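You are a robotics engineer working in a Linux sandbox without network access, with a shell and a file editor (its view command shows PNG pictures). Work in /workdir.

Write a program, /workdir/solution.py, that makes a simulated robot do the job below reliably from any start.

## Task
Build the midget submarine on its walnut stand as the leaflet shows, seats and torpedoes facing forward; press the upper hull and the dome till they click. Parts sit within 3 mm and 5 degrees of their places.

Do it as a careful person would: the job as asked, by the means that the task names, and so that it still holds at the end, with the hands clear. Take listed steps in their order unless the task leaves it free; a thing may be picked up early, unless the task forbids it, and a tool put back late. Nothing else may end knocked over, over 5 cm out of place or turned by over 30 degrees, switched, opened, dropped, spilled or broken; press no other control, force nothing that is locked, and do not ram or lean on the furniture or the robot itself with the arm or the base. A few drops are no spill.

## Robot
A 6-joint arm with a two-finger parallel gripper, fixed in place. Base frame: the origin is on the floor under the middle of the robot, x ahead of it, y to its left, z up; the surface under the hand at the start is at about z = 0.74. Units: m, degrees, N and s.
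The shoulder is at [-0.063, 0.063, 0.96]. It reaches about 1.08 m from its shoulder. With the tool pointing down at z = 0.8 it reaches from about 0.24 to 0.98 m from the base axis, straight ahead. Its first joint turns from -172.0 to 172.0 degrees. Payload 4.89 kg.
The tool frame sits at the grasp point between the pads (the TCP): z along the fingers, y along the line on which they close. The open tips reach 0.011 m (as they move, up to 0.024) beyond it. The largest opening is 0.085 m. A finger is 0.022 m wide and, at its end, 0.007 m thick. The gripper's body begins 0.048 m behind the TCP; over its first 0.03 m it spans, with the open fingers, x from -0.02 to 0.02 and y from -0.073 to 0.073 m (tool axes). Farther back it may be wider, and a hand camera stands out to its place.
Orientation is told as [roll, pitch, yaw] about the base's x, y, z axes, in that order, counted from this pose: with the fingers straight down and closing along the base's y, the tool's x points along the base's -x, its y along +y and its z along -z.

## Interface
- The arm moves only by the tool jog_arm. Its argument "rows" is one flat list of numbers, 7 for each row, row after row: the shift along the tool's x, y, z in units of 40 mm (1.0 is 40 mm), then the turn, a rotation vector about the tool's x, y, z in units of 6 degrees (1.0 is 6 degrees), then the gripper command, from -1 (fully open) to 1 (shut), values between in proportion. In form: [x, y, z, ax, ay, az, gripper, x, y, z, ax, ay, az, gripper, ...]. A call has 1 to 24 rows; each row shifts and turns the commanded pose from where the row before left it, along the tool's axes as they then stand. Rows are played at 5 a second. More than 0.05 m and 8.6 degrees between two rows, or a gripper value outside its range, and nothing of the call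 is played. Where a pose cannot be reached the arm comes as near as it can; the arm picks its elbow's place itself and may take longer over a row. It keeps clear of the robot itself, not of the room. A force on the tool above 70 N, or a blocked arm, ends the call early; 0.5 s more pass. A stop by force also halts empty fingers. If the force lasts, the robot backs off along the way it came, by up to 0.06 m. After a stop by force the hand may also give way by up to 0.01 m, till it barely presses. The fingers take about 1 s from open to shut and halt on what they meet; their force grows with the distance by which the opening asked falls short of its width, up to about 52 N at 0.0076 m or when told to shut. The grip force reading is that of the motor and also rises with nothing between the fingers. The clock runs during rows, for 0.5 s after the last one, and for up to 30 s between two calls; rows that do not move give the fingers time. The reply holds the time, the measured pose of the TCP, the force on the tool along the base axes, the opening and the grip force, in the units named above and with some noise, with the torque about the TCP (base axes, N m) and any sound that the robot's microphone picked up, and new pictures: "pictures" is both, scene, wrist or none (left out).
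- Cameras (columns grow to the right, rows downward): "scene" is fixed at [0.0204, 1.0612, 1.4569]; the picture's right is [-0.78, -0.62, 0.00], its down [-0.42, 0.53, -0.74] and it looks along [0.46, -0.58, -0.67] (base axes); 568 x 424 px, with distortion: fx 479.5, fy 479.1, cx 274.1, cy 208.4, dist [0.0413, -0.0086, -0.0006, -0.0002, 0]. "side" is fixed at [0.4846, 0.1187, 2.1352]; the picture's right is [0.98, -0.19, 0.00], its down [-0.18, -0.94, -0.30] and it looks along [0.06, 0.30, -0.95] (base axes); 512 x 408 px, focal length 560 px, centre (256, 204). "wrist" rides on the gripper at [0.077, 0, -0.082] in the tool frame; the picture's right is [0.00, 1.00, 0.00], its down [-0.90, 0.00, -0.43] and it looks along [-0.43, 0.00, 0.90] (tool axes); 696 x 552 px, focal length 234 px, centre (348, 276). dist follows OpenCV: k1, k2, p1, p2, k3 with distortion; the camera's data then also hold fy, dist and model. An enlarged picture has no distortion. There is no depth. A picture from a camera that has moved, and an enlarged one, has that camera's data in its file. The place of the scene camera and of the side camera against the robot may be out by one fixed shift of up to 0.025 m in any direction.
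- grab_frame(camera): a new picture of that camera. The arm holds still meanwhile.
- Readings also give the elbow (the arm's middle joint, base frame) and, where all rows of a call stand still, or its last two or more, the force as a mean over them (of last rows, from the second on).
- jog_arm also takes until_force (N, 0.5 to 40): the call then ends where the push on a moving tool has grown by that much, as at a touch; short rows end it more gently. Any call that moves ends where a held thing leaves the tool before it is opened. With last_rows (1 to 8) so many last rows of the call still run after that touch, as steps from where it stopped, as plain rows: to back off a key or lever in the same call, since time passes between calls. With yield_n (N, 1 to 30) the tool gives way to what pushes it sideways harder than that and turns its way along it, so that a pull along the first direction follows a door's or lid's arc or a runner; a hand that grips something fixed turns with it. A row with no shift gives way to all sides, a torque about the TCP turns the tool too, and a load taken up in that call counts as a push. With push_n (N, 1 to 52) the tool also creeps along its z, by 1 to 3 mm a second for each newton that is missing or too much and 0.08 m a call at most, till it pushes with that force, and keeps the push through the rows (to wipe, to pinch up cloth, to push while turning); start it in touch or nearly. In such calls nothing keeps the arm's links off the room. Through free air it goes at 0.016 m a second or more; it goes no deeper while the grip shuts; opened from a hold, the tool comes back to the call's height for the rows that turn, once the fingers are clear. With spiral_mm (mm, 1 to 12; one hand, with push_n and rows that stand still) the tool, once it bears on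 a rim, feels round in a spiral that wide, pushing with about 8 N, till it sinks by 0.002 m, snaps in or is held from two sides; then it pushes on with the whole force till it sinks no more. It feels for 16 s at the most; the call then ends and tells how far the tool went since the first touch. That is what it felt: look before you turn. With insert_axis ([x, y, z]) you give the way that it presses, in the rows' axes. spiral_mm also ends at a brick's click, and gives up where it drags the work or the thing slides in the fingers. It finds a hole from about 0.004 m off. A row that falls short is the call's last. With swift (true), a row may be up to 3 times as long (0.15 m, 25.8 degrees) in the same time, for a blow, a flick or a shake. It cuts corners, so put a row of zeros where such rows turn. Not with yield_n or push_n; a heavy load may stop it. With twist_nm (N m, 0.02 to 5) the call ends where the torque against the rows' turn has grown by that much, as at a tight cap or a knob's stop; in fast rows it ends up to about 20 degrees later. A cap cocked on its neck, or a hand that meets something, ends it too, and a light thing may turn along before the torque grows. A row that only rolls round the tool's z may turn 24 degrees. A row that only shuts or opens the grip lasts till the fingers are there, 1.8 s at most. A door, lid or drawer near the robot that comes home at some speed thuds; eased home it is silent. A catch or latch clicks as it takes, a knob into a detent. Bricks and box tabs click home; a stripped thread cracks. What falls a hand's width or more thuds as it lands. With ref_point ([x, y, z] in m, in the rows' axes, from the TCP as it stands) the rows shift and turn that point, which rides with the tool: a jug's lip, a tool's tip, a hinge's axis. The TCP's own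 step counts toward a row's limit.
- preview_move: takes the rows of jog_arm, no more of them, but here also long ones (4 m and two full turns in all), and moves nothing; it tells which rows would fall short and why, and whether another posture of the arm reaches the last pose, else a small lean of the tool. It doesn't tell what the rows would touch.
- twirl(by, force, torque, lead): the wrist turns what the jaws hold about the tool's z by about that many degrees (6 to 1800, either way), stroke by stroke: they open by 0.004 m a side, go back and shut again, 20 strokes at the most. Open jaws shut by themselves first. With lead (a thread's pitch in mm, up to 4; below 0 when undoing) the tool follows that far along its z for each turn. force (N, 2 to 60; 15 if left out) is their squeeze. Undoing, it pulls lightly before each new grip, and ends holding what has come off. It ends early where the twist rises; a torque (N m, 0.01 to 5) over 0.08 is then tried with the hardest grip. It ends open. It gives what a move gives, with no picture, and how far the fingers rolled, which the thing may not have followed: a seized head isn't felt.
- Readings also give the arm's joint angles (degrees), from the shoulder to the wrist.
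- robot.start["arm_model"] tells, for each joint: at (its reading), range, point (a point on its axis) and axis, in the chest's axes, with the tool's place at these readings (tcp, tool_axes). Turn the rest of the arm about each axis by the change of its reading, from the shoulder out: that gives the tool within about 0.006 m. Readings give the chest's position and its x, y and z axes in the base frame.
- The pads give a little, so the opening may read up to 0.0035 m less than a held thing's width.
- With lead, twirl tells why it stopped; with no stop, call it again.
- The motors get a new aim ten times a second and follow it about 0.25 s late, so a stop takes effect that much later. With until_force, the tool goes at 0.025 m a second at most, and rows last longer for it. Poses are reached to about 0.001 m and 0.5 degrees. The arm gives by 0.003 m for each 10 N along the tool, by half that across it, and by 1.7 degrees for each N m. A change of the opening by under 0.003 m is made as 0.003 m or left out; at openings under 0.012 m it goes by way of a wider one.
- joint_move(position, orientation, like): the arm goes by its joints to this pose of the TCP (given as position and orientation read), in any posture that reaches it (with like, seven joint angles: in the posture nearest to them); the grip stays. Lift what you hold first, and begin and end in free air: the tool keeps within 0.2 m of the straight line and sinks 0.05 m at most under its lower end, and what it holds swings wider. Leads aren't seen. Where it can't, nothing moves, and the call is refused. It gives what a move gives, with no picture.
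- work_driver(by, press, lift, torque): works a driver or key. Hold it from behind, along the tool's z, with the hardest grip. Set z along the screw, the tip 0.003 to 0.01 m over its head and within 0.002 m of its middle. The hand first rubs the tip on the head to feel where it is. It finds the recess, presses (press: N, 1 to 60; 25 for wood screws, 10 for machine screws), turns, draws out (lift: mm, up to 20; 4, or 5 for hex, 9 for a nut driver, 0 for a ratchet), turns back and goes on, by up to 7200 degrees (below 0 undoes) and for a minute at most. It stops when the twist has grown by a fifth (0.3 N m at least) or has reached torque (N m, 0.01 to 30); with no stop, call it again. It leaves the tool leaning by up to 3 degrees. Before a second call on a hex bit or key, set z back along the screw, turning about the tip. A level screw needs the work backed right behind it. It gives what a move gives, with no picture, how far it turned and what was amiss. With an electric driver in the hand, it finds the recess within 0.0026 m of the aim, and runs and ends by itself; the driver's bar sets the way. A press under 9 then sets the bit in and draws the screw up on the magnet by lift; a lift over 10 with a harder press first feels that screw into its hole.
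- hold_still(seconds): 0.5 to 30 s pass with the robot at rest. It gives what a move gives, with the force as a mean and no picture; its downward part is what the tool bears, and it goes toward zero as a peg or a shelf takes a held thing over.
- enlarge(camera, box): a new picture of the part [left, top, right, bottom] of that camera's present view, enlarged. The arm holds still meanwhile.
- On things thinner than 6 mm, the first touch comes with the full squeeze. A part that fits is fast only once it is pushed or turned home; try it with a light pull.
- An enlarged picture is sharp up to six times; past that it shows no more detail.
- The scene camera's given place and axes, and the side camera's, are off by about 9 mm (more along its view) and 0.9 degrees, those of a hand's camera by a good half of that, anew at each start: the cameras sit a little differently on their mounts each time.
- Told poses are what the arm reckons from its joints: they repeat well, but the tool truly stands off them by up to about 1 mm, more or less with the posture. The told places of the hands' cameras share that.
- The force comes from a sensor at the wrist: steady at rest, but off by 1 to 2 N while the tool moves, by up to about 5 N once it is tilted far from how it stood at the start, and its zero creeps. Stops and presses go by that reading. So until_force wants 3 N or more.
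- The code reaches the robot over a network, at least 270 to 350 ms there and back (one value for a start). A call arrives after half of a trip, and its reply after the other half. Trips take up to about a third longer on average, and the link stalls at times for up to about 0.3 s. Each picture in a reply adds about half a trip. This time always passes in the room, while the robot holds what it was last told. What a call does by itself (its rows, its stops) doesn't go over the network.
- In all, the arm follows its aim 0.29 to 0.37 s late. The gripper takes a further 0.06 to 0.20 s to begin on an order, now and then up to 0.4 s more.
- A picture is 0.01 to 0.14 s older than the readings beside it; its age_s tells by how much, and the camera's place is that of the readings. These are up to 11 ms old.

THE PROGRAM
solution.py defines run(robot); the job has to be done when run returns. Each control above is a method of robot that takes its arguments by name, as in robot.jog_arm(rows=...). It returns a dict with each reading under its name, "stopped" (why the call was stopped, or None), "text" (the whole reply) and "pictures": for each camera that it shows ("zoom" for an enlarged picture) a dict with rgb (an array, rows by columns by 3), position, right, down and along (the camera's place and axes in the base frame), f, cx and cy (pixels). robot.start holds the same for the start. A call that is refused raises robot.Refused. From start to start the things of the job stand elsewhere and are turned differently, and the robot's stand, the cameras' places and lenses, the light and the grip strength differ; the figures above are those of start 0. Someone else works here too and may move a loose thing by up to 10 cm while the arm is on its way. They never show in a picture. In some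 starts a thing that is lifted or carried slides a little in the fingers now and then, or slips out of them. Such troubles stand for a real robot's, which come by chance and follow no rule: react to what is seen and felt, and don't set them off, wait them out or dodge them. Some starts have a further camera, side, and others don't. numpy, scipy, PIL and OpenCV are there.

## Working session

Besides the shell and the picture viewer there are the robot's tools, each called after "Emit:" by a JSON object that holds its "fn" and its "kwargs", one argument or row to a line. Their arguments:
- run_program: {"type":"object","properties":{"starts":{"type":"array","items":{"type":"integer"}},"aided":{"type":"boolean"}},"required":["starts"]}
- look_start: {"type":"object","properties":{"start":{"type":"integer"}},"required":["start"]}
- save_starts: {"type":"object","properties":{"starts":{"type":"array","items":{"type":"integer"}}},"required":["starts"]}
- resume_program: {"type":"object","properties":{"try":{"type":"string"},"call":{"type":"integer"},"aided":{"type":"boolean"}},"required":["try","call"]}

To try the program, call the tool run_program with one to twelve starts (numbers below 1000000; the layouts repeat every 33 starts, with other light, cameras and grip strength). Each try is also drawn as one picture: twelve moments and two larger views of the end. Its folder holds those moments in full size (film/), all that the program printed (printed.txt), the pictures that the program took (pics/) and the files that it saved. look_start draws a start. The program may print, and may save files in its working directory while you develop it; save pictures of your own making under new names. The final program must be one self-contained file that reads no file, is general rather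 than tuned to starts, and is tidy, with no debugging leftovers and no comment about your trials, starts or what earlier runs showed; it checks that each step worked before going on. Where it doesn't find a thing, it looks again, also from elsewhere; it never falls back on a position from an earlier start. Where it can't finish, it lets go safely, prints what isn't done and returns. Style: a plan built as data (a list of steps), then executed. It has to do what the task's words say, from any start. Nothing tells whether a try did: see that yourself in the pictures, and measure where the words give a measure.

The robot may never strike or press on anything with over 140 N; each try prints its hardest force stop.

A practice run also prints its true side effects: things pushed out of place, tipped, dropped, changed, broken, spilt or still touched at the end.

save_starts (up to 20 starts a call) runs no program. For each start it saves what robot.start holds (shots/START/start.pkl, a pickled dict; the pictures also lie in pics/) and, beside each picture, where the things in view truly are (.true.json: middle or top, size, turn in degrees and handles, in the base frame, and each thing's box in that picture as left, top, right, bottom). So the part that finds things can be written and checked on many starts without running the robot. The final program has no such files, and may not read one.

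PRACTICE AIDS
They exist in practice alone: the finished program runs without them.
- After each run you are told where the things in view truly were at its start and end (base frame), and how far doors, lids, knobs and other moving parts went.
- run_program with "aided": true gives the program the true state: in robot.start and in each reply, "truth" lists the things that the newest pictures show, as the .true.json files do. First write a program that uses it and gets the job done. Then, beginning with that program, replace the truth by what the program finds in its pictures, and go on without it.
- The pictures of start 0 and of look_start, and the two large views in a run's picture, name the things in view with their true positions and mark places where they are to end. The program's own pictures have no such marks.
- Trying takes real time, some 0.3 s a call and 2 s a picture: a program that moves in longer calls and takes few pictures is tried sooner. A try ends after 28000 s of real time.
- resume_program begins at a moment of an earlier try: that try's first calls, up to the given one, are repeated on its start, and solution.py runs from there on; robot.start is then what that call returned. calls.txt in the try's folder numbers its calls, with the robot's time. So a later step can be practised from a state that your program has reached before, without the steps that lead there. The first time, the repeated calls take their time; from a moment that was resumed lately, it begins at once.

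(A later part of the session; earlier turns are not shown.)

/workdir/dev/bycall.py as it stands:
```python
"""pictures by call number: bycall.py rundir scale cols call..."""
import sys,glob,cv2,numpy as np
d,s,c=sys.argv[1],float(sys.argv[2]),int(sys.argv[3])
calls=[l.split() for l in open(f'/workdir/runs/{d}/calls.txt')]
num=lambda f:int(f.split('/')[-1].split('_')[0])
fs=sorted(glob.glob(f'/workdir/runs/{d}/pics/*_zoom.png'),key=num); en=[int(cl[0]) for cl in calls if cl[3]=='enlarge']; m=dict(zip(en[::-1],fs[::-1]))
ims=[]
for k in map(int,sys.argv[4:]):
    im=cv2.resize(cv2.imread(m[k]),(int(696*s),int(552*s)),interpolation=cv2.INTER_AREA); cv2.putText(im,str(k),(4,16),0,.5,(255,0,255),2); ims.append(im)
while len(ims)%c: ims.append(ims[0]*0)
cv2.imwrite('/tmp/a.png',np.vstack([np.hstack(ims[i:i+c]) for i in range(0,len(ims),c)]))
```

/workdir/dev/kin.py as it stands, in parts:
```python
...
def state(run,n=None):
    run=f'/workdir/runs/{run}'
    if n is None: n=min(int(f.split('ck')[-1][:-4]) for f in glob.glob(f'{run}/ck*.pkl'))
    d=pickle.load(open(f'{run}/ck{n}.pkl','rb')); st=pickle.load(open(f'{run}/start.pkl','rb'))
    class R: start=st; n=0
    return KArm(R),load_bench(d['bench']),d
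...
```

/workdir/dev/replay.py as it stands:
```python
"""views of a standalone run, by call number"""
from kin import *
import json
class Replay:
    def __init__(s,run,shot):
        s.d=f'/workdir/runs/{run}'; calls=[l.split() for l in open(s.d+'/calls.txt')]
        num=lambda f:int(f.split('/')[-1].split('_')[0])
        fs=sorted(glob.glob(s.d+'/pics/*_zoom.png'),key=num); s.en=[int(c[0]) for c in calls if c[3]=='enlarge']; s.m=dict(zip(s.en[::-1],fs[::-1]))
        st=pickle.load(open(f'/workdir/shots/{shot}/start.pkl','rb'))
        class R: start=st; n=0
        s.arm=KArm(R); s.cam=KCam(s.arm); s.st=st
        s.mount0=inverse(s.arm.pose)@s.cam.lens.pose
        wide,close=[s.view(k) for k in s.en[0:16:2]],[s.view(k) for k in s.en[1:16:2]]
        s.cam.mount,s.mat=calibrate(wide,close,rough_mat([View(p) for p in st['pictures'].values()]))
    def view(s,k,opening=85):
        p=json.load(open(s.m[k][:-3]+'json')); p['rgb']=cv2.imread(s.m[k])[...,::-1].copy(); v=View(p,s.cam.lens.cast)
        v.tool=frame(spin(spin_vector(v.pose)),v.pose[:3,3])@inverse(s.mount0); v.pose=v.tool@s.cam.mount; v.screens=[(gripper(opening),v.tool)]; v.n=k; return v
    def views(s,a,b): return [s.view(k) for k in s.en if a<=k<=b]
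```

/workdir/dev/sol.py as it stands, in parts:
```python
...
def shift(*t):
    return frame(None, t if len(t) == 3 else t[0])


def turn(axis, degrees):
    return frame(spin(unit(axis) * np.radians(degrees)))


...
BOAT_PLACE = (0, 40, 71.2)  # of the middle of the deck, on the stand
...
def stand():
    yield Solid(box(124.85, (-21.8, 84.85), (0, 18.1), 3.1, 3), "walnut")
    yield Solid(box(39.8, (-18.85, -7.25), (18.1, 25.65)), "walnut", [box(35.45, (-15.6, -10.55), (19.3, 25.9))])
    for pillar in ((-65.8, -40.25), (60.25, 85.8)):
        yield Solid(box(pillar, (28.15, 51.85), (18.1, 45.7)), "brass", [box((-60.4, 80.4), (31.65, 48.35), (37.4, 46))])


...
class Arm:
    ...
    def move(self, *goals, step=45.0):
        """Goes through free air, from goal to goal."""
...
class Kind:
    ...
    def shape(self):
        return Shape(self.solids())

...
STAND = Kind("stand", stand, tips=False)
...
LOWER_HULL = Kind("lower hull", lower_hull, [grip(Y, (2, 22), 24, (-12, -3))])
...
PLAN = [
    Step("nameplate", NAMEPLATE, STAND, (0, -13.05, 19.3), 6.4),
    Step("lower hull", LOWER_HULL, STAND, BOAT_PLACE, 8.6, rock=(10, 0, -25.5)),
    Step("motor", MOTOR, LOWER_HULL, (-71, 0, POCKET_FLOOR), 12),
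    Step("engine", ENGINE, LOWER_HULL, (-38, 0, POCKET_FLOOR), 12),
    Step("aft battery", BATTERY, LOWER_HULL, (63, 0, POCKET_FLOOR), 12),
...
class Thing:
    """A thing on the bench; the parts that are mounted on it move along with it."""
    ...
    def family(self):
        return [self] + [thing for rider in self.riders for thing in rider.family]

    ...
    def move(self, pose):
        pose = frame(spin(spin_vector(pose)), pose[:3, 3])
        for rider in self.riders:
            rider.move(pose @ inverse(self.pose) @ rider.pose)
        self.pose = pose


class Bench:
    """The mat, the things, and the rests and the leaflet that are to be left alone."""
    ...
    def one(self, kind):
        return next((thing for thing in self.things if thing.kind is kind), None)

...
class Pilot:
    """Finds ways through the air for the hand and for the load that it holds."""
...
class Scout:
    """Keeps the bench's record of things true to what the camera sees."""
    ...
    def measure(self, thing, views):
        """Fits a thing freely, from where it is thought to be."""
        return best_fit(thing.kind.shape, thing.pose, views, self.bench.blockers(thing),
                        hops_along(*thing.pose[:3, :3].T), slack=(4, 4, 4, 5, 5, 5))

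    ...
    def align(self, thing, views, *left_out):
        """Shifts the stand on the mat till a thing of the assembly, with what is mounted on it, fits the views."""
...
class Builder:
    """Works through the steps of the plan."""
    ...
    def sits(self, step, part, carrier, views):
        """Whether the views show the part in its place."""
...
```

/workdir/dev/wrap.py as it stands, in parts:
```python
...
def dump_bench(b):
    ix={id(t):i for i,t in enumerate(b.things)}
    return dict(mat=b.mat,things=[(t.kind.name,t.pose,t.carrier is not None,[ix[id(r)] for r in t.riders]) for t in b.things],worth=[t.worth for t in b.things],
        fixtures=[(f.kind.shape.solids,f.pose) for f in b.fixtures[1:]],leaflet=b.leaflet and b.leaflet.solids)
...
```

```bash
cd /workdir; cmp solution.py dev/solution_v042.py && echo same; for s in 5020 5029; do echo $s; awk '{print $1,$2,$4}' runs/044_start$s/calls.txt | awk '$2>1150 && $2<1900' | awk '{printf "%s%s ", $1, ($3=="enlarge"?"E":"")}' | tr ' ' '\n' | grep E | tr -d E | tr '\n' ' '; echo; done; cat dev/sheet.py
```

```text
same
5020
513 515 517 521 526 527 544 546 548 550 553 559 560 570 572 574 576 579 584 585 597 599 601 603 606 611 612 626 628 630 632 636 642 643 650 652 654 656 660 665 666 673 675 677 679 682 687 688 695 697 699 701 704 706 708 710 712 714 717 719 720 722 723 725 726 728 729 731 732 734 735 737 738 740 741 743 744 746 747 749 751 754 756 758 760 762 765 767 769 771 773 775 779 784 785 796 799 801 803 806 808 810 812 814 816 819 821 822 824 825 827 828 830 831 833 834 836 837 839 840 
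5029
503 505 507 509 512 517 518 528 529 540 542 544 546 549 554 555 568 570 572 574 577 582 583 593 595 597 599 602 607 608 623 625 628 630 633 638 639 648 650 652 654 658 663 664 670 672 674 676 679 685 686 694 696 698 700 703 705 707 709 712 714 717 720 721 723 724 726 727 729 730 732 733 735 736 738 739 741 742 744 745 747 748 751 753 756 758 760 762 764 766 768 771 773 775 777 780 
"""contact sheet: sheet.py rundir first last scale cols [step]"""
import sys,glob,cv2,numpy as np
d,a,b,s,c=sys.argv[1],int(sys.argv[2]),int(sys.argv[3]),float(sys.argv[4]),int(sys.argv[5]); st=int(sys.argv[6]) if len(sys.argv)>6 else 1
num=lambda f:int(f.split('/')[-1].split('_')[0])
fs=[f for f in sorted(glob.glob(f'/workdir/runs/{d}/pics/*.png'),key=num) if a<=num(f)<=b][::st]
ims=[]
for f in fs:
    im=cv2.resize(cv2.imread(f),(int(696*s),int(552*s)),interpolation=cv2.INTER_AREA); cv2.putText(im,str(num(f)),(4,16),0,.5,(255,0,255),2); ims.append(im)
while len(ims)%c: ims.append(ims[0]*0)
cv2.imwrite('/tmp/a.png',np.vstack([np.hstack(ims[i:i+c]) for i in range(0,len(ims),c)])); print(len(fs))
```

View /workdir/runs/044_start5020/film.png

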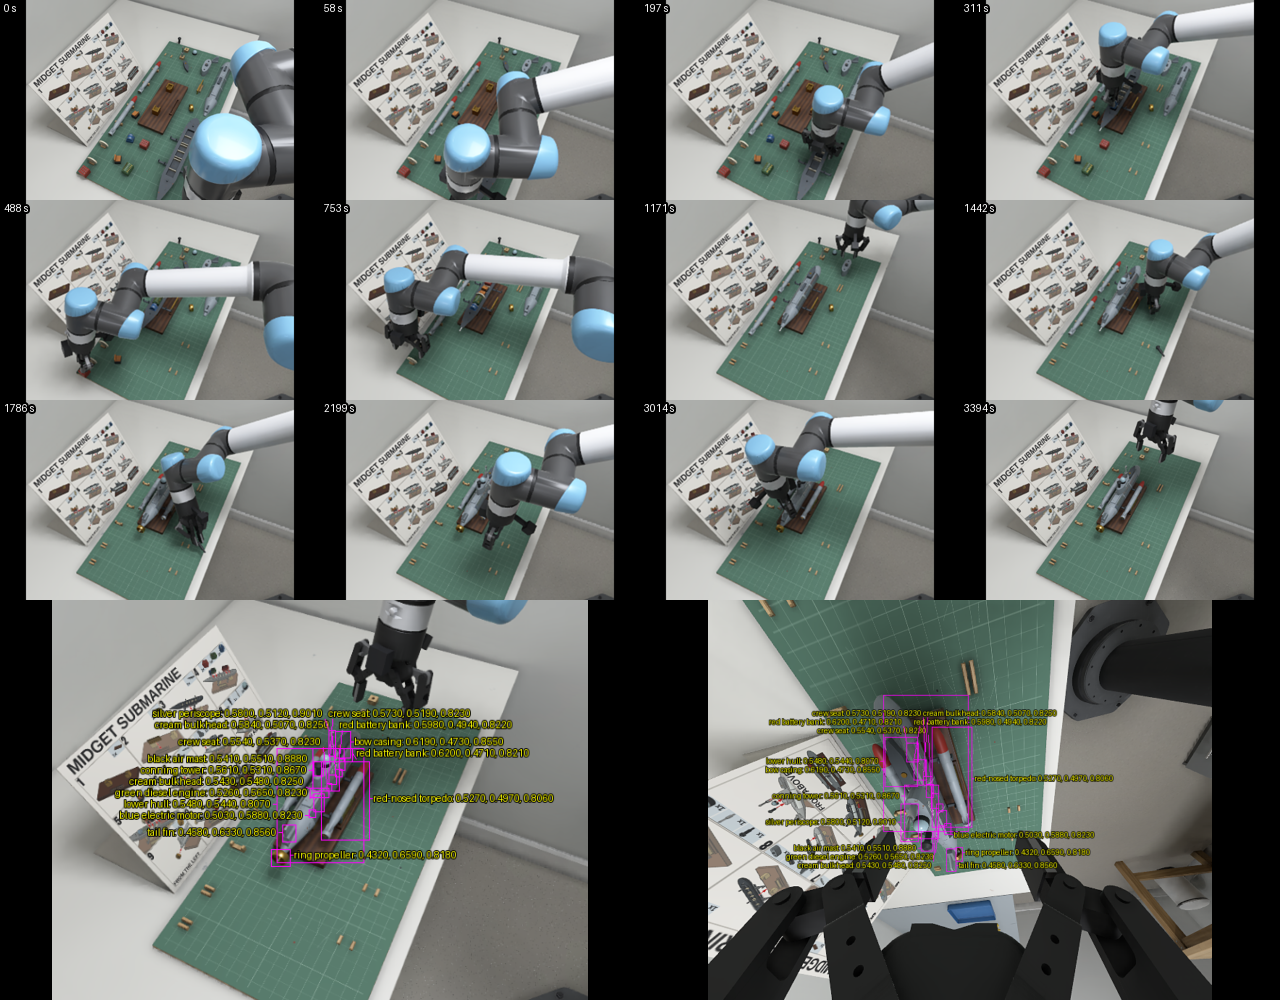

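```bash
cd /workdir; python dev/bycall.py 044_start5020 0.4 5 597 599 606 611 612 626 628 695 697 699 701 704 706 796 799 801 803 806 808 810; cp /tmp/a.png /tmp/b.png; awk '$1>=611 && $1<=628 {printf "%s:%s%s ", $1, $2, ($4=="enlarge"?"E":"")}' runs/044_start5020/calls.txt; echo; python dev/bycall.py 044_start5029 0.4 5 568 570 577 582 583 593 595 602 607 608 623 625 638 639 648; awk '$1>=607 && $1<=626 {printf "%s:%s%s ", $1, $2, ($4=="enlarge"?"E":"")}' runs/044_start5029/calls.txt
```

```text
611:1377.9E 612:1378.9E 613:1382.4 614:1384.0 615:1386.0 616:1389.1 617:1391.1 618:1394.0 619:1397.4 620:1399.1 621:1400.9 622:1402.5 623:1404.0 624:1405.9 625:1409.4 626:1409.8E 627:1414.4 628:1414.8E 
607:1404.0E 608:1405.0E 609:1407.1 610:1410.2 611:1412.0 612:1414.2 613:1417.4 614:1419.2 615:1422.2 616:1425.7 617:1427.5 618:1429.4 619:1431.2 620:1432.9 621:1434.7 622:1439.7 623:1440.1E 624:1444.2 625:1444.7E 626:1451.4 
```

View /tmp/b.png

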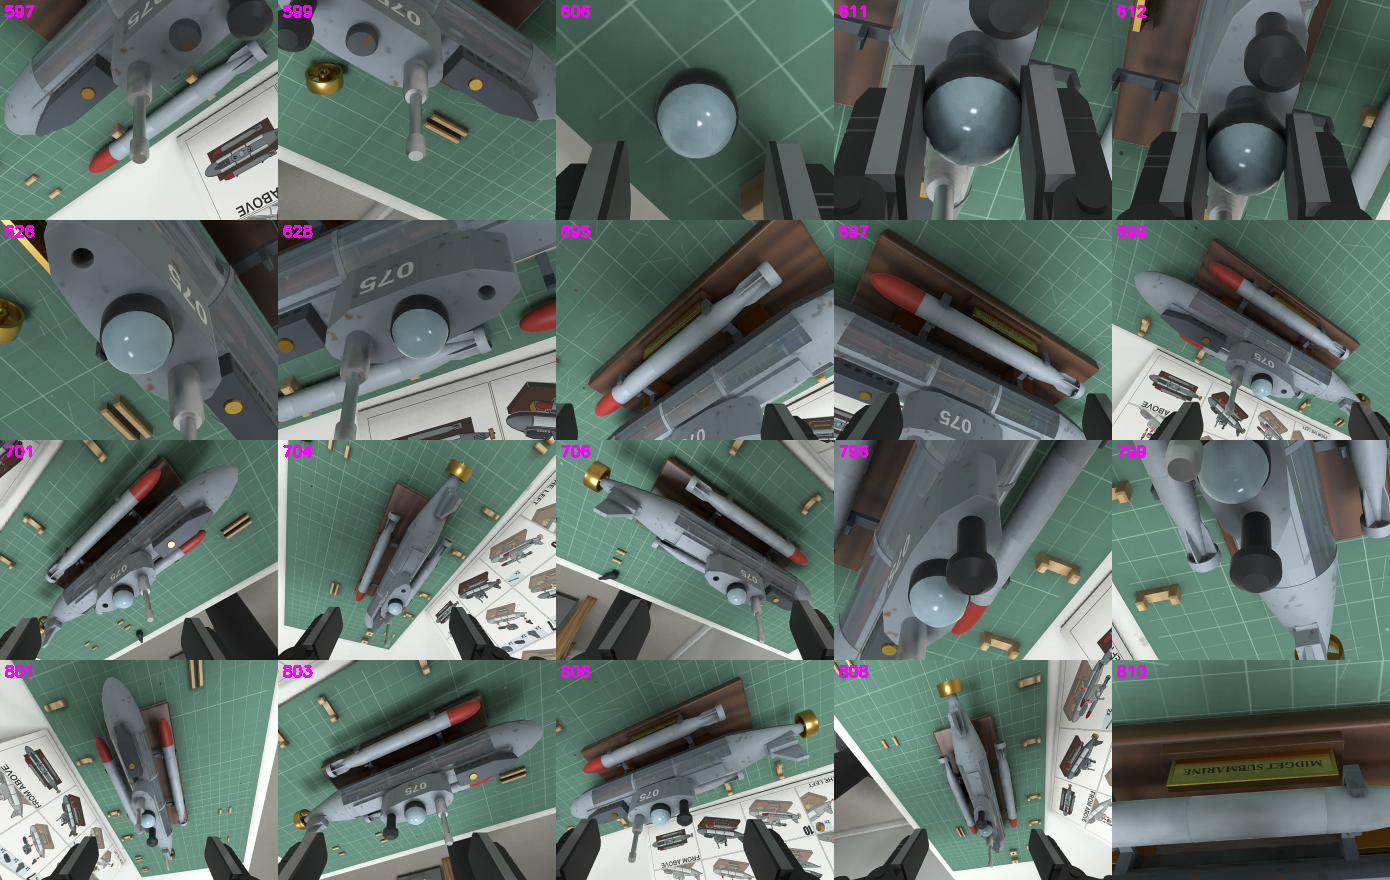

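View /tmp/a.png

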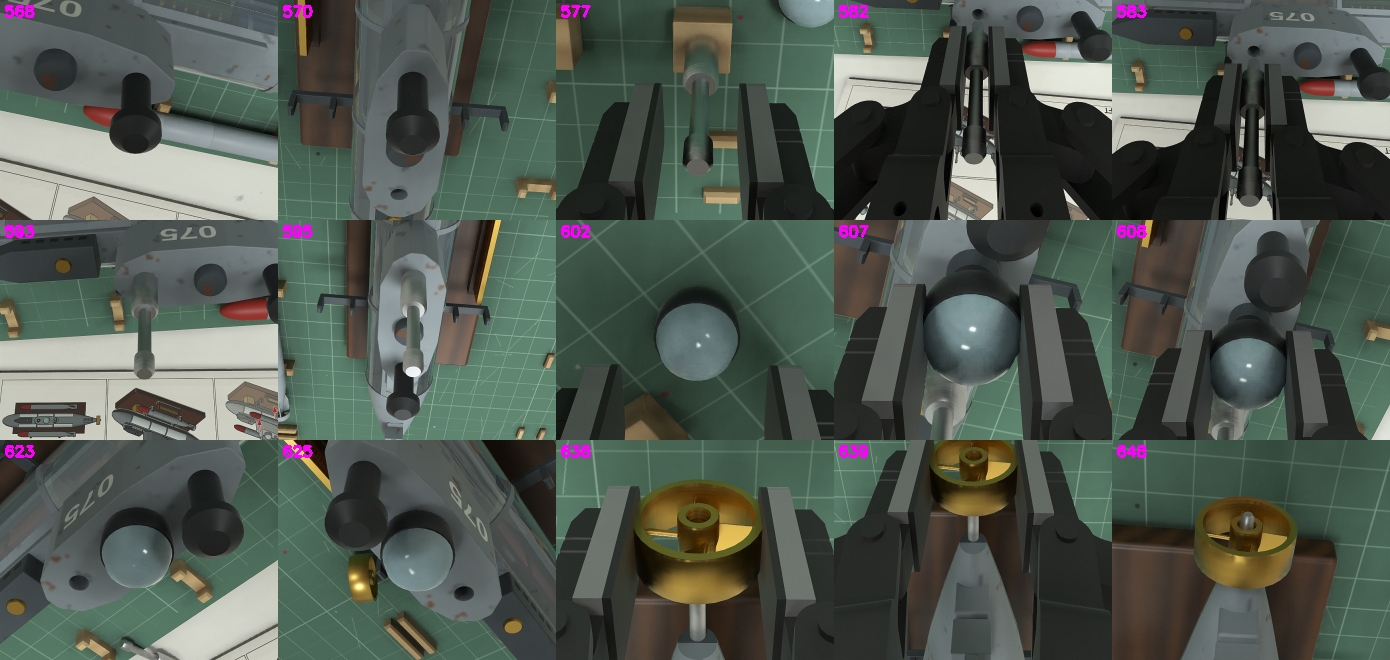

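Emit:
{"fn": "save_starts", "kwargs": {
  "starts": [5020]
}}

```text
shots/5020: start.pkl, pics/000_scene.true.json, pics/000_wrist.true.json, pics/000_side.true.json
```

```bash
cd /workdir; ls runs | head -8; ls /tmp/*.png | head -30; ls pics | head; python dev/bycall.py 044_start5020 0.5 4 810 812 708 710 $(awk '$4=="enlarge"{print $1}' runs/044_start5020/calls.txt | tail -4)
```

```text
003_start0
004_start0
005_start9
006_start9
007_start9
008_start10
008_start2
008_start27
/tmp/a.png
/tmp/b.png
/tmp/lay0.png
/tmp/lay1.png
/tmp/lay2.png
/tmp/scene.png
/tmp/side.png
/tmp/wrist.png
```

View /tmp/a.png

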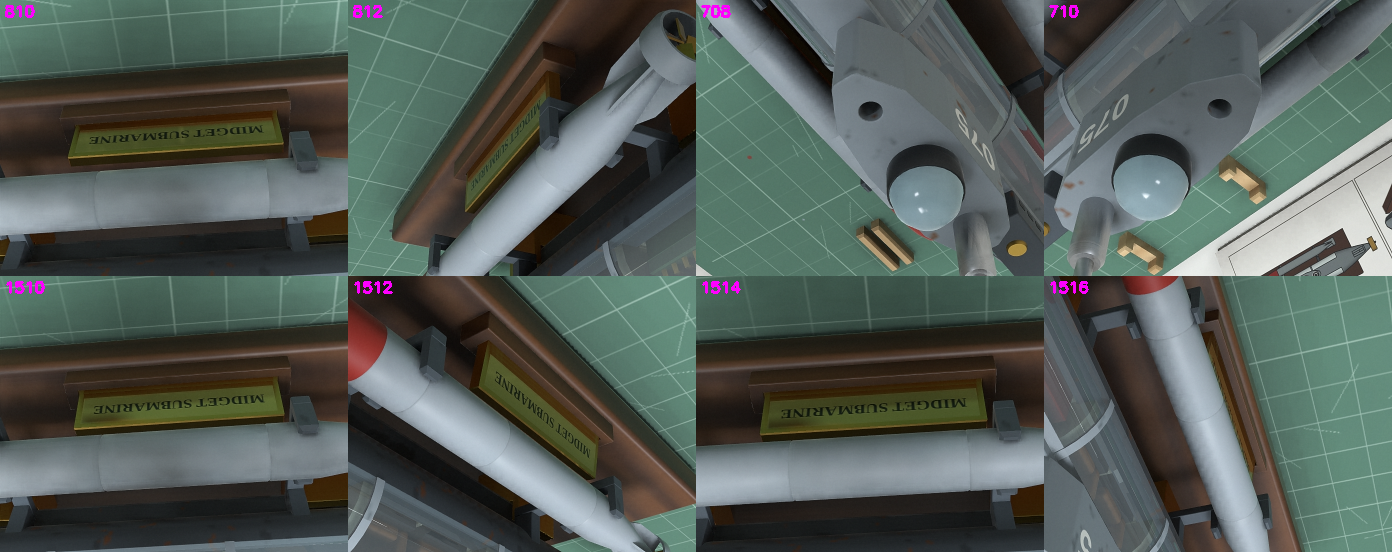

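```bash
cd /workdir; ls runs/001* runs/002* -d 2>/dev/null; for d in runs/00[1-4]*; do echo $d $(ls $d/pics | grep -c png) $(ls $d | tr '\n' ' '); done; cat > dev/t33.py <<'EOF'
from replay import *
r=Replay('044_start5020',5020); _,b,d=state('038_start6020',max(int(f.split('ck')[-1][:-4]) for f in glob.glob('/workdir/runs/038_start6020/ck*.pkl')))
bench=Bench(r.mat); stand=Thing(STAND,shift(*(np.array([548,544])-0),r.mat[2,3])@turn(Z,-45)); 
hm=LOWER_HULL.shape.middle; stand.pose=stand.pose@shift(-BOAT_PLACE[0]-hm[0],-BOAT_PLACE[1],0); bench.things=[stand]; done={}
for st in PLAN:
    c=bench.one(st.carrier); t=Thing(st.kind,c.pose@shift(st.place)); t.carrier=c; c.riders.append(t); bench.things.append(t); done[st.label]=t
sc=Scout(r.cam,Pilot(r.arm,bench)); B=Builder(sc); hull=done['lower hull']; np_=done['nameplate']
V=r.views(801,808); sc.align(stand,V,*stand.family[1:]); hull.move(sc.measure(hull,V).pose); print('hull vs stand',rel(stand.pose@shift(BOAT_PLACE),hull.pose))
print('wide'); p=np_.pose; print(B.sits(PLAN[0],np_,stand,V)); np_.move(p)
pickle.dump(dump_bench(bench),open('/tmp/b5020.pkl','wb')); s0=stand.pose
for a,b in ((810,812),(1510,1512),(1514,1516)):
    print('close',a); V=r.views(a,b); stand.move(s0); np_.move(stand.pose@shift(PLAN[0].place))
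    with contextlib.suppress(Trouble): sc.align(stand,V)
    print(B.sits(PLAN[0],np_,stand,V))
EOF
cd dev; OMP_NUM_THREADS=1 python t33.py; cat ../src/50_fit.py
```

```text
runs/003_start0 0 calls.txt film film.png printed.txt solution.py
runs/004_start0 0 big.png calls.txt film film.png printed.txt solution.py
    align whole #808: t[ 0.03 -3.6   0.  ] r[0.   0.   0.18] sup 0.75 len 423
    measure lower hull #808: t[ 0.17  0.21 -0.29] r[ 0.02 -0.09  0.01] sup 0.74 len 682
hull vs stand t[ 0.17  0.21 -0.29] r[ 0.02 -0.09  0.01]
wide
    square nameplate #808: t[-0.    0.15  0.05] r[-0.  -0.   0.1] sup 0.41 len 19
    measure nameplate #808: t[2.   1.2  0.39] r[-3.12  1.84  0.76] sup 0.90 len 38
  RESULT nameplate FREE t[2.   1.2  0.39] r[-3.12  1.84  0.76] 0.90/38
False
close 810
    align whole #812: t[-0.02 -0.17  0.  ] r[-0.    0.   -0.05] sup 0.58 len 1052
    square nameplate #812: t[-0.05  0.34  0.36] r[-0.   0.  -0.2] sup 0.62 len 140
    measure nameplate #812: t[-0.85  3.84  0.53] r[-1.73  0.68  0.58] sup 0.85 len 174
  RESULT nameplate FREE t[-0.85  3.84  0.53] r[-1.73  0.68  0.58] 0.85/174
False
close 1510
    align whole #1512: t[-0.07  2.54  0.  ] r[ 0.   -0.    0.04] sup 0.55 len 1154
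    square nameplate #1512: t[ 0.03  0.02 -0.03] r[ 0.    0.   -0.04] sup 0.46 len 158
    measure nameplate #1512: t[-0.2   0.35  4.25] r[-7.55  0.02 -0.03] sup 0.92 len 171
  RESULT nameplate FREE t[-0.2   0.35  4.25] r[-7.55  0.02 -0.03] 0.92/171
False
close 1514
    align whole #1516: t[-0.23  2.77  0.  ] r[ 0.    0.   -0.07] sup 0.59 len 1189
    square nameplate #1516: t[ 0.01  0.34 -0.08] r[-0.   -0.   -0.01] sup 0.59 len 139
    measure nameplate #1516: t[-0.03 -2.53 -0.49] r[-17.82  -0.51  -0.53] sup 0.90 len 96
  RESULT nameplate FREE t[-0.03 -2.53 -0.49] r[-17.82  -0.51  -0.53] 0.90/96
False


# ---------------------------------------------------------------- fitting a model to pictures

Fit = namedtuple("Fit", "pose support length")


def hidden(points, eye, blockers):
    """Which points lie behind other things, given as (shape, pose)."""
    behind = np.zeros(len(points), bool)
    for shape, pose in blockers:
        origin, local = carry(inverse(pose), eye), carry(inverse(pose), points)
        behind |= shape.cast(origin, unit(local - origin))[0] < np.linalg.norm(local - origin, axis=1) - 0.3
    return behind


def seen_outline(shape, pose, view, blockers, spacing):
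    outline = shape.outline(carry(inverse(pose), view.eye), spacing)
    points = carry(pose, outline.points)
    seen = view.shows(view.project(points), 4)
    seen[seen] = ~hidden(points[seen], view.eye, [*view.screens, *blockers])
    return Outline(*(column[seen] for column in outline))


def edge_offsets(view, points, along, across, reach):
    """How far across from each point the picture shows an edge, and how clearly."""
    pixel = np.median(np.linalg.norm(points - view.eye, axis=1)) / view.f
    step = max(pixel / 2, reach / 25)
    width = max(2, round(max(1.5 * pixel, reach / 8) / step))
    steps = np.arange(-int(reach / step) - width - 1, int(reach / step) + width + 2) * step
    pixels = view.project(points[:, None, None] + across[:, None, None] * steps[:, None, None]
                          + along[:, None, None] * np.array([-0.4, 0, 0.4])[:, None])
    sums = np.cumsum(np.pad(sample(view.shades, pixels).mean(2), ((0, 0), (1, 0), (0, 0))), 1)
    means = (sums[:, width:] - sums[:, :-width]) / width
    change = means[:, width + 1:] - means[:, :-width - 1]
    change = np.linalg.norm(change - 0.6 * change.mean(2, keepdims=True), axis=2)
    before, here, after = change[:, :-2], change[:, 1:-1], change[:, 2:]
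    steps = steps[width + 1:-width - 1]
    peaks = here * ((here >= before) & (here > after))
    pick = np.arange(len(points)), (peaks / (peaks + 1) * np.exp(-(steps / reach) ** 2)).argmax(1)
    fraction = (before - after)[pick] / (2 * (before - 2 * here + after)[pick] - 1e-9)
    strength = peaks[pick] ** 2
    return steps[pick[1]] + np.clip(fraction, -1, 1) * step, strength / (strength + 0.2) * (strength > 0.015)


def fit(shape, guess, views, blockers=(), reaches=(3, 2, 1.2, 0.7), slack=(10, 10, 10, 30, 30, 30), axes=np.eye(3),
        drift=1.0, pivot=None, blind=np.zeros(3)):
    """Moves a shape till its edges lie on those in the pictures.

    The slack tells how far the guess may be off along the axes and about them at the pivot, in millimetres
    and degrees. Each camera may drift along its line of sight, and a little across it where there are
    several. Edges that only tell the place along the blind direction do not count as support.
    """
    pose, drifts, pivot = guess, np.zeros((len(views), 3)), shape.middle if pivot is None else pivot
    hold = np.eye(6 + drifts.size)
    hold[:3, :3] = axes / np.square(slack[:3]) @ axes.T
    hold[3:6, 3:6] = axes / np.radians(slack[3:]) ** 2 @ axes.T
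    firm = 25 if len(views) > 1 else 1e4
    spacing = np.clip(shape.radius / 25, 0.9, 3.5)
    for stage, reach in enumerate(reaches):
        if stage % 2 == 0:
            outlines = [seen_outline(shape, pose, view, blockers, spacing) for view in views]
        middle, rows = carry(pose, pivot), []
        for k, (view, (points, along, across)) in enumerate(zip(views, outlines)):
            if len(points) > 5:
                points, along, across = carry(pose, points), along @ pose[:3, :3].T, across @ pose[:3, :3].T
                own, sight = slice(6 + 3 * k, 9 + 3 * k), unit(points.mean(0) - view.eye)
                hold[own, own] = firm * np.eye(3) + (drift ** -2 - firm) * np.outer(sight, sight)
                slopes = np.c_[across, np.cross(points - middle, across), np.zeros((len(points), drifts.size))]
                slopes[:, own] = -across
                grain = np.linalg.norm(points - view.eye, axis=1) / view.f
                found = edge_offsets(view, points - drifts[k], along, across, max(reach, 1.5 * grain.min()))
                rows.append((slopes, *found, grain))
        if not rows:
            return Fit(guess, 0.0, 0.0)
        slopes, offsets, clarity, grain = map(np.concatenate, zip(*rows))
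        gone = np.r_[middle - carry(guess, pivot), spin_vector(pose @ inverse(guess)), drifts.ravel()]
        change, tolerance = np.zeros(len(gone)), np.maximum(0.35 * reach, 0.6 * grain)
        for _ in range(6):
            weights = clarity / (1 + ((offsets - slopes @ change) / tolerance) ** 2) ** 2 / (0.1 + grain ** 2)
            weighted = slopes.T * weights
            change = np.linalg.solve(weighted @ slopes + hold, weighted @ offsets - hold @ gone)
        pose = shift(change[:3]) @ about(middle, frame(spin(change[3:6]))) @ pose
        drifts += change[6:].reshape(-1, 3)
    close = np.exp(-((offsets - slopes @ change) / np.maximum(0.35, grain)) ** 2)
    counts = 1.001 - (slopes[:, :3] @ blind) ** 2
    return Fit(pose, np.average(close * np.minimum(2 * clarity, 1), weights=counts), counts.sum() * spacing / len(views))


def merit(found):
    """The length of the edges that were found, less a share for those that were not."""
    return (found.support - 0.35) * found.length


def best_fit(shape, guess, views, blockers, hops, **options):
    """Fits from the guess, and again from beside the best fit so far, since edges may catch on their neighbours."""
    best = fit(shape, guess, views, blockers, **options)
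    for hop in hops:
        trial = fit(shape, hop @ best.pose, views, blockers, **options)
        if trial.support > best.support and merit(trial) > merit(best) + 0.02 * best.length:
            best = trial
    return best


def hops_along(*axes, lengths=(3, 6, 3)):
    return [shift(axis * length * side) for length in lengths for axis in axes for side in SIDES]ls: cannot access 'runs/003_start0/pics': No such file or directory
ls: cannot access 'runs/004_start0/pics': No such file or directory
```

```bash
cd /workdir; ls; wc -l src/*.py solution.py; cmp solution.py dev/solution_v042.py && echo same; cat src/60_plan.py
```

```text
build.sh
dev
pics
runs
shots
solution.py
src
start0
    18 src/00_head.py
   265 src/10_geom.py
   191 src/20_kit.py
   182 src/30_arm.py
   198 src/40_camera.py
   106 src/50_fit.py
   327 src/55_search.py
    74 src/58_ground.py
    82 src/60_plan.py
   109 src/65_world.py
   261 src/70_holds.py
    96 src/75_pilot.py
   326 src/80_scout.py
   199 src/85_hands.py
   171 src/90_build.py
  2605 solution.py
  5210 total
same


# ---------------------------------------------------------------- the plan

# The pads close along an axis to a width; the patches, drawn midway between them, are where they have to bear.
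Grip = namedtuple("Grip", "axis width patches cost")


def grip(axis, x, y, z, cost=0.0):
    """A grip across a box: the pads close along the axis, on the box's two faces."""
    corners = box(x, y, z)
    patch = np.stack(np.meshgrid(*np.linspace(corners.min(0), corners.max(0), 11).T), -1).reshape(-1, 3)
    return Grip(axis, np.ptp(corners @ axis), [patch - np.outer((patch - patch.mean(0)) @ axis, axis)], cost)


def half_turn(axis, through=(0, 0, 0)):
    return about(through, turn(axis, 180))


STAND = Kind("stand", stand, tips=False)
NAMEPLATE = Kind("nameplate", nameplate,
                 [grip(Y, 10, 2.04, (3, 22.5)), grip(X, 35, 1.5, (2.5, 22.5), 3), grip(X, 35, 2, (15, 19), 3),
                  grip(Z, 10, 1, (0, 23.4), 3)], [half_turn(Z)])
LOWER_HULL = Kind("lower hull", lower_hull, [grip(Y, (2, 22), 24, (-12, -3))])
UPPER_HULL = Kind("upper hull", upper_hull,
                  [grip(Y, (-3, 17), 5, (27, 32.5)), grip(Y, (0, 20), 24, (3, 6), 3),
                   grip(Z, (-96, -86), 0, (0, 23.8), 3), grip(Z, (112, 122), 6, (0, 26.8), 3)])
MOTOR = Kind("motor", motor,
             [grip(X, 10.55, 6, (14, 25)), grip(Y, 7, 10.55, (18.55, 18.55), 0.5), grip(X, 11.6, 12, (1, 13)),
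              grip(Y, 11, 12.6, (1, 13)), grip(Z, 8, 0, (0, 29.1), 1)], [half_turn(Z)])
ENGINE = Kind("engine", engine,
              [grip(Y, 12, 12.6, (1, 22)), grip(X, 17.6, 12, (1, 22), 0.2), grip(Z, 12, 5, (0, 27.4), 1)], [half_turn(Z)])
BATTERY = Kind("battery", battery,
               [grip(Y, 13, 12.6, (1, 24)), grip(X, 13.6, 12, (1, 24), 0.2), grip(Z, 13, 12, (0, 24.5), 1)], [half_turn(Z)])
SEAT = Kind("seat", seat,
            [grip(Y, (-9.5, 8.5), 10.55, (16, 21)), grip(Y, 10, 12.6, (1, 15.5)), grip(X, 10.55, 12, (1, 15.5), 0.2)])
BULKHEAD = Kind("bulkhead", bulkhead,
                [grip(Y, 2, 19.5, (13, 18)), grip(X, 2.15, 12, (2, 28), 1), grip(Z, 1.5, 5, (0, 31.85), 2)], [half_turn(Z)])
FIN = Kind("tail fin", fin,
           [grip(Y, 12, 6.45, (1, 10.5)), grip(X, 14, 6, (1, 10.5), 0.5), grip(Y, (-13, 1), 1.86, (13, 27), 1.5),
            grip(Z, (-13, -4), 1.5, (0, 33.7), 3)])
CASING = Kind("bow casing", casing,
              [grip(Y, (-15, 7), 8.93, (1, 12)), grip(Z, (-15, 7), 8, (0, 12.6), 0.5), grip(X, 30.85, 1.9, (1, 12), 1)])
TOWER = Kind("conning tower", tower,
             [grip(Y, (-8, 16), 15, (1, 31)), grip(Z, 5, 5, (0, 38), 2), grip(X, (-40.4, 42), 3, (1, 31), 2)])
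MAST = Kind("air mast", mast, [grip(Y, 0, 8, (36.3, 39.7)), grip(Y, 0, 4.92, (15, 33))], axle=Z)
PERISCOPE = Kind("periscope", periscope, [grip(Y, 0, 5.48, (16, 34))], axle=Z)
DOME = Kind("dome", dome, [grip(Y, 0, 10.9, (1, 9))], axle=Z)
PROPELLER = Kind("propeller", propeller, [grip(Y, 5.5, 14.9, 0), grip(X, 6, 9, 9, 1)], [half_turn(Z)], axle=X)
TORPEDO = Kind("torpedo", torpedo, [grip(Y, (-3, 17), 9.08, 0)], axle=X)

# The order in which things are looked for: the large and the plainly coloured first.
INVENTORY = (STAND, LOWER_HULL, UPPER_HULL, TORPEDO, TORPEDO, TOWER, BATTERY, BATTERY, MOTOR, ENGINE, SEAT, SEAT,
             NAMEPLATE, PROPELLER, BULKHEAD, BULKHEAD, CASING, FIN, DOME, MAST, PERISCOPE)

# A part goes to its place in the carrier's frame, along a way, for the last so many millimetres in a guide.
# Some have to be rocked home about a point, and some are pressed at a point till they click. Some are not
# pushed home but let go a gap short of it: a push on the fin or a torpedo would tip the boat, and a dome that
# clicks while it is held jerks the tower up.
Step = namedtuple("Step", "label kind carrier place depth way rock click gap", defaults=(-Z, None, None, 0))
PLAN = [
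    Step("nameplate", NAMEPLATE, STAND, (0, -13.05, 19.3), 6.4),
    Step("lower hull", LOWER_HULL, STAND, BOAT_PLACE, 8.6, rock=(10, 0, -25.5)),
    Step("motor", MOTOR, LOWER_HULL, (-71, 0, POCKET_FLOOR), 12),
    Step("engine", ENGINE, LOWER_HULL, (-38, 0, POCKET_FLOOR), 12),
    Step("aft battery", BATTERY, LOWER_HULL, (63, 0, POCKET_FLOOR), 12),
    Step("fore battery", BATTERY, LOWER_HULL, (94, 0, POCKET_FLOOR), 12),
    Step("aft seat", SEAT, LOWER_HULL, (2, 0, POCKET_FLOOR), 12),
    Step("fore seat", SEAT, LOWER_HULL, (27, 0, POCKET_FLOOR), 12),
    Step("aft bulkhead", BULKHEAD, LOWER_HULL, (-14.5, 0, POCKET_FLOOR), 12),
    Step("fore bulkhead", BULKHEAD, LOWER_HULL, (43.5, 0, POCKET_FLOOR), 12),
    Step("upper hull", UPPER_HULL, LOWER_HULL, (0, 0, 0), 20, click=(12, 0, 33.8)),
    Step("tail fin", FIN, UPPER_HULL, (-135, 0, 18), 7, gap=0.5),
    Step("bow casing", CASING, UPPER_HULL, (92.9, 0, 26.8), 7),
    Step("conning tower", TOWER, UPPER_HULL, (12, 0, 26.8), 7),
    Step("air mast", MAST, TOWER, (-28, 0, 17.95), 13.9),
    Step("periscope", PERISCOPE, TOWER, (28, 0, 17.95), 13.9),
    Step("dome", DOME, TOWER, (0, 0, 31.85), 6.2, click=(0, 0, 20.85), gap=2.8),
    Step("propeller", PROPELLER, LOWER_HULL, (-171, 0, -2.1), 15, way=X),
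    Step("port torpedo", TORPEDO, LOWER_HULL, (10, CRADLE_Y, -15.3), 10, gap=0.5),
    Step("starboard torpedo", TORPEDO, LOWER_HULL, (10, -CRADLE_Y, -15.3), 10, gap=0.5),
]
```

```bash
cd /workdir; ls runs | tail -30
```

```text
038_start6020
038_start6023
038_start6026
038_start6029
039_start5008
039_start5009
039_start5010
039_start5011
039_start5012
039_start5013
039_start5014
039_start5015
040_start5013
041_start5013
043_start5016
043_start5018
043_start5021
043_start5024
043_start5025
043_start5027
043_start5030
043_start5048
044_start5017
044_start5019
044_start5020
044_start5022
044_start5023
044_start5026
044_start5028
044_start5029
```

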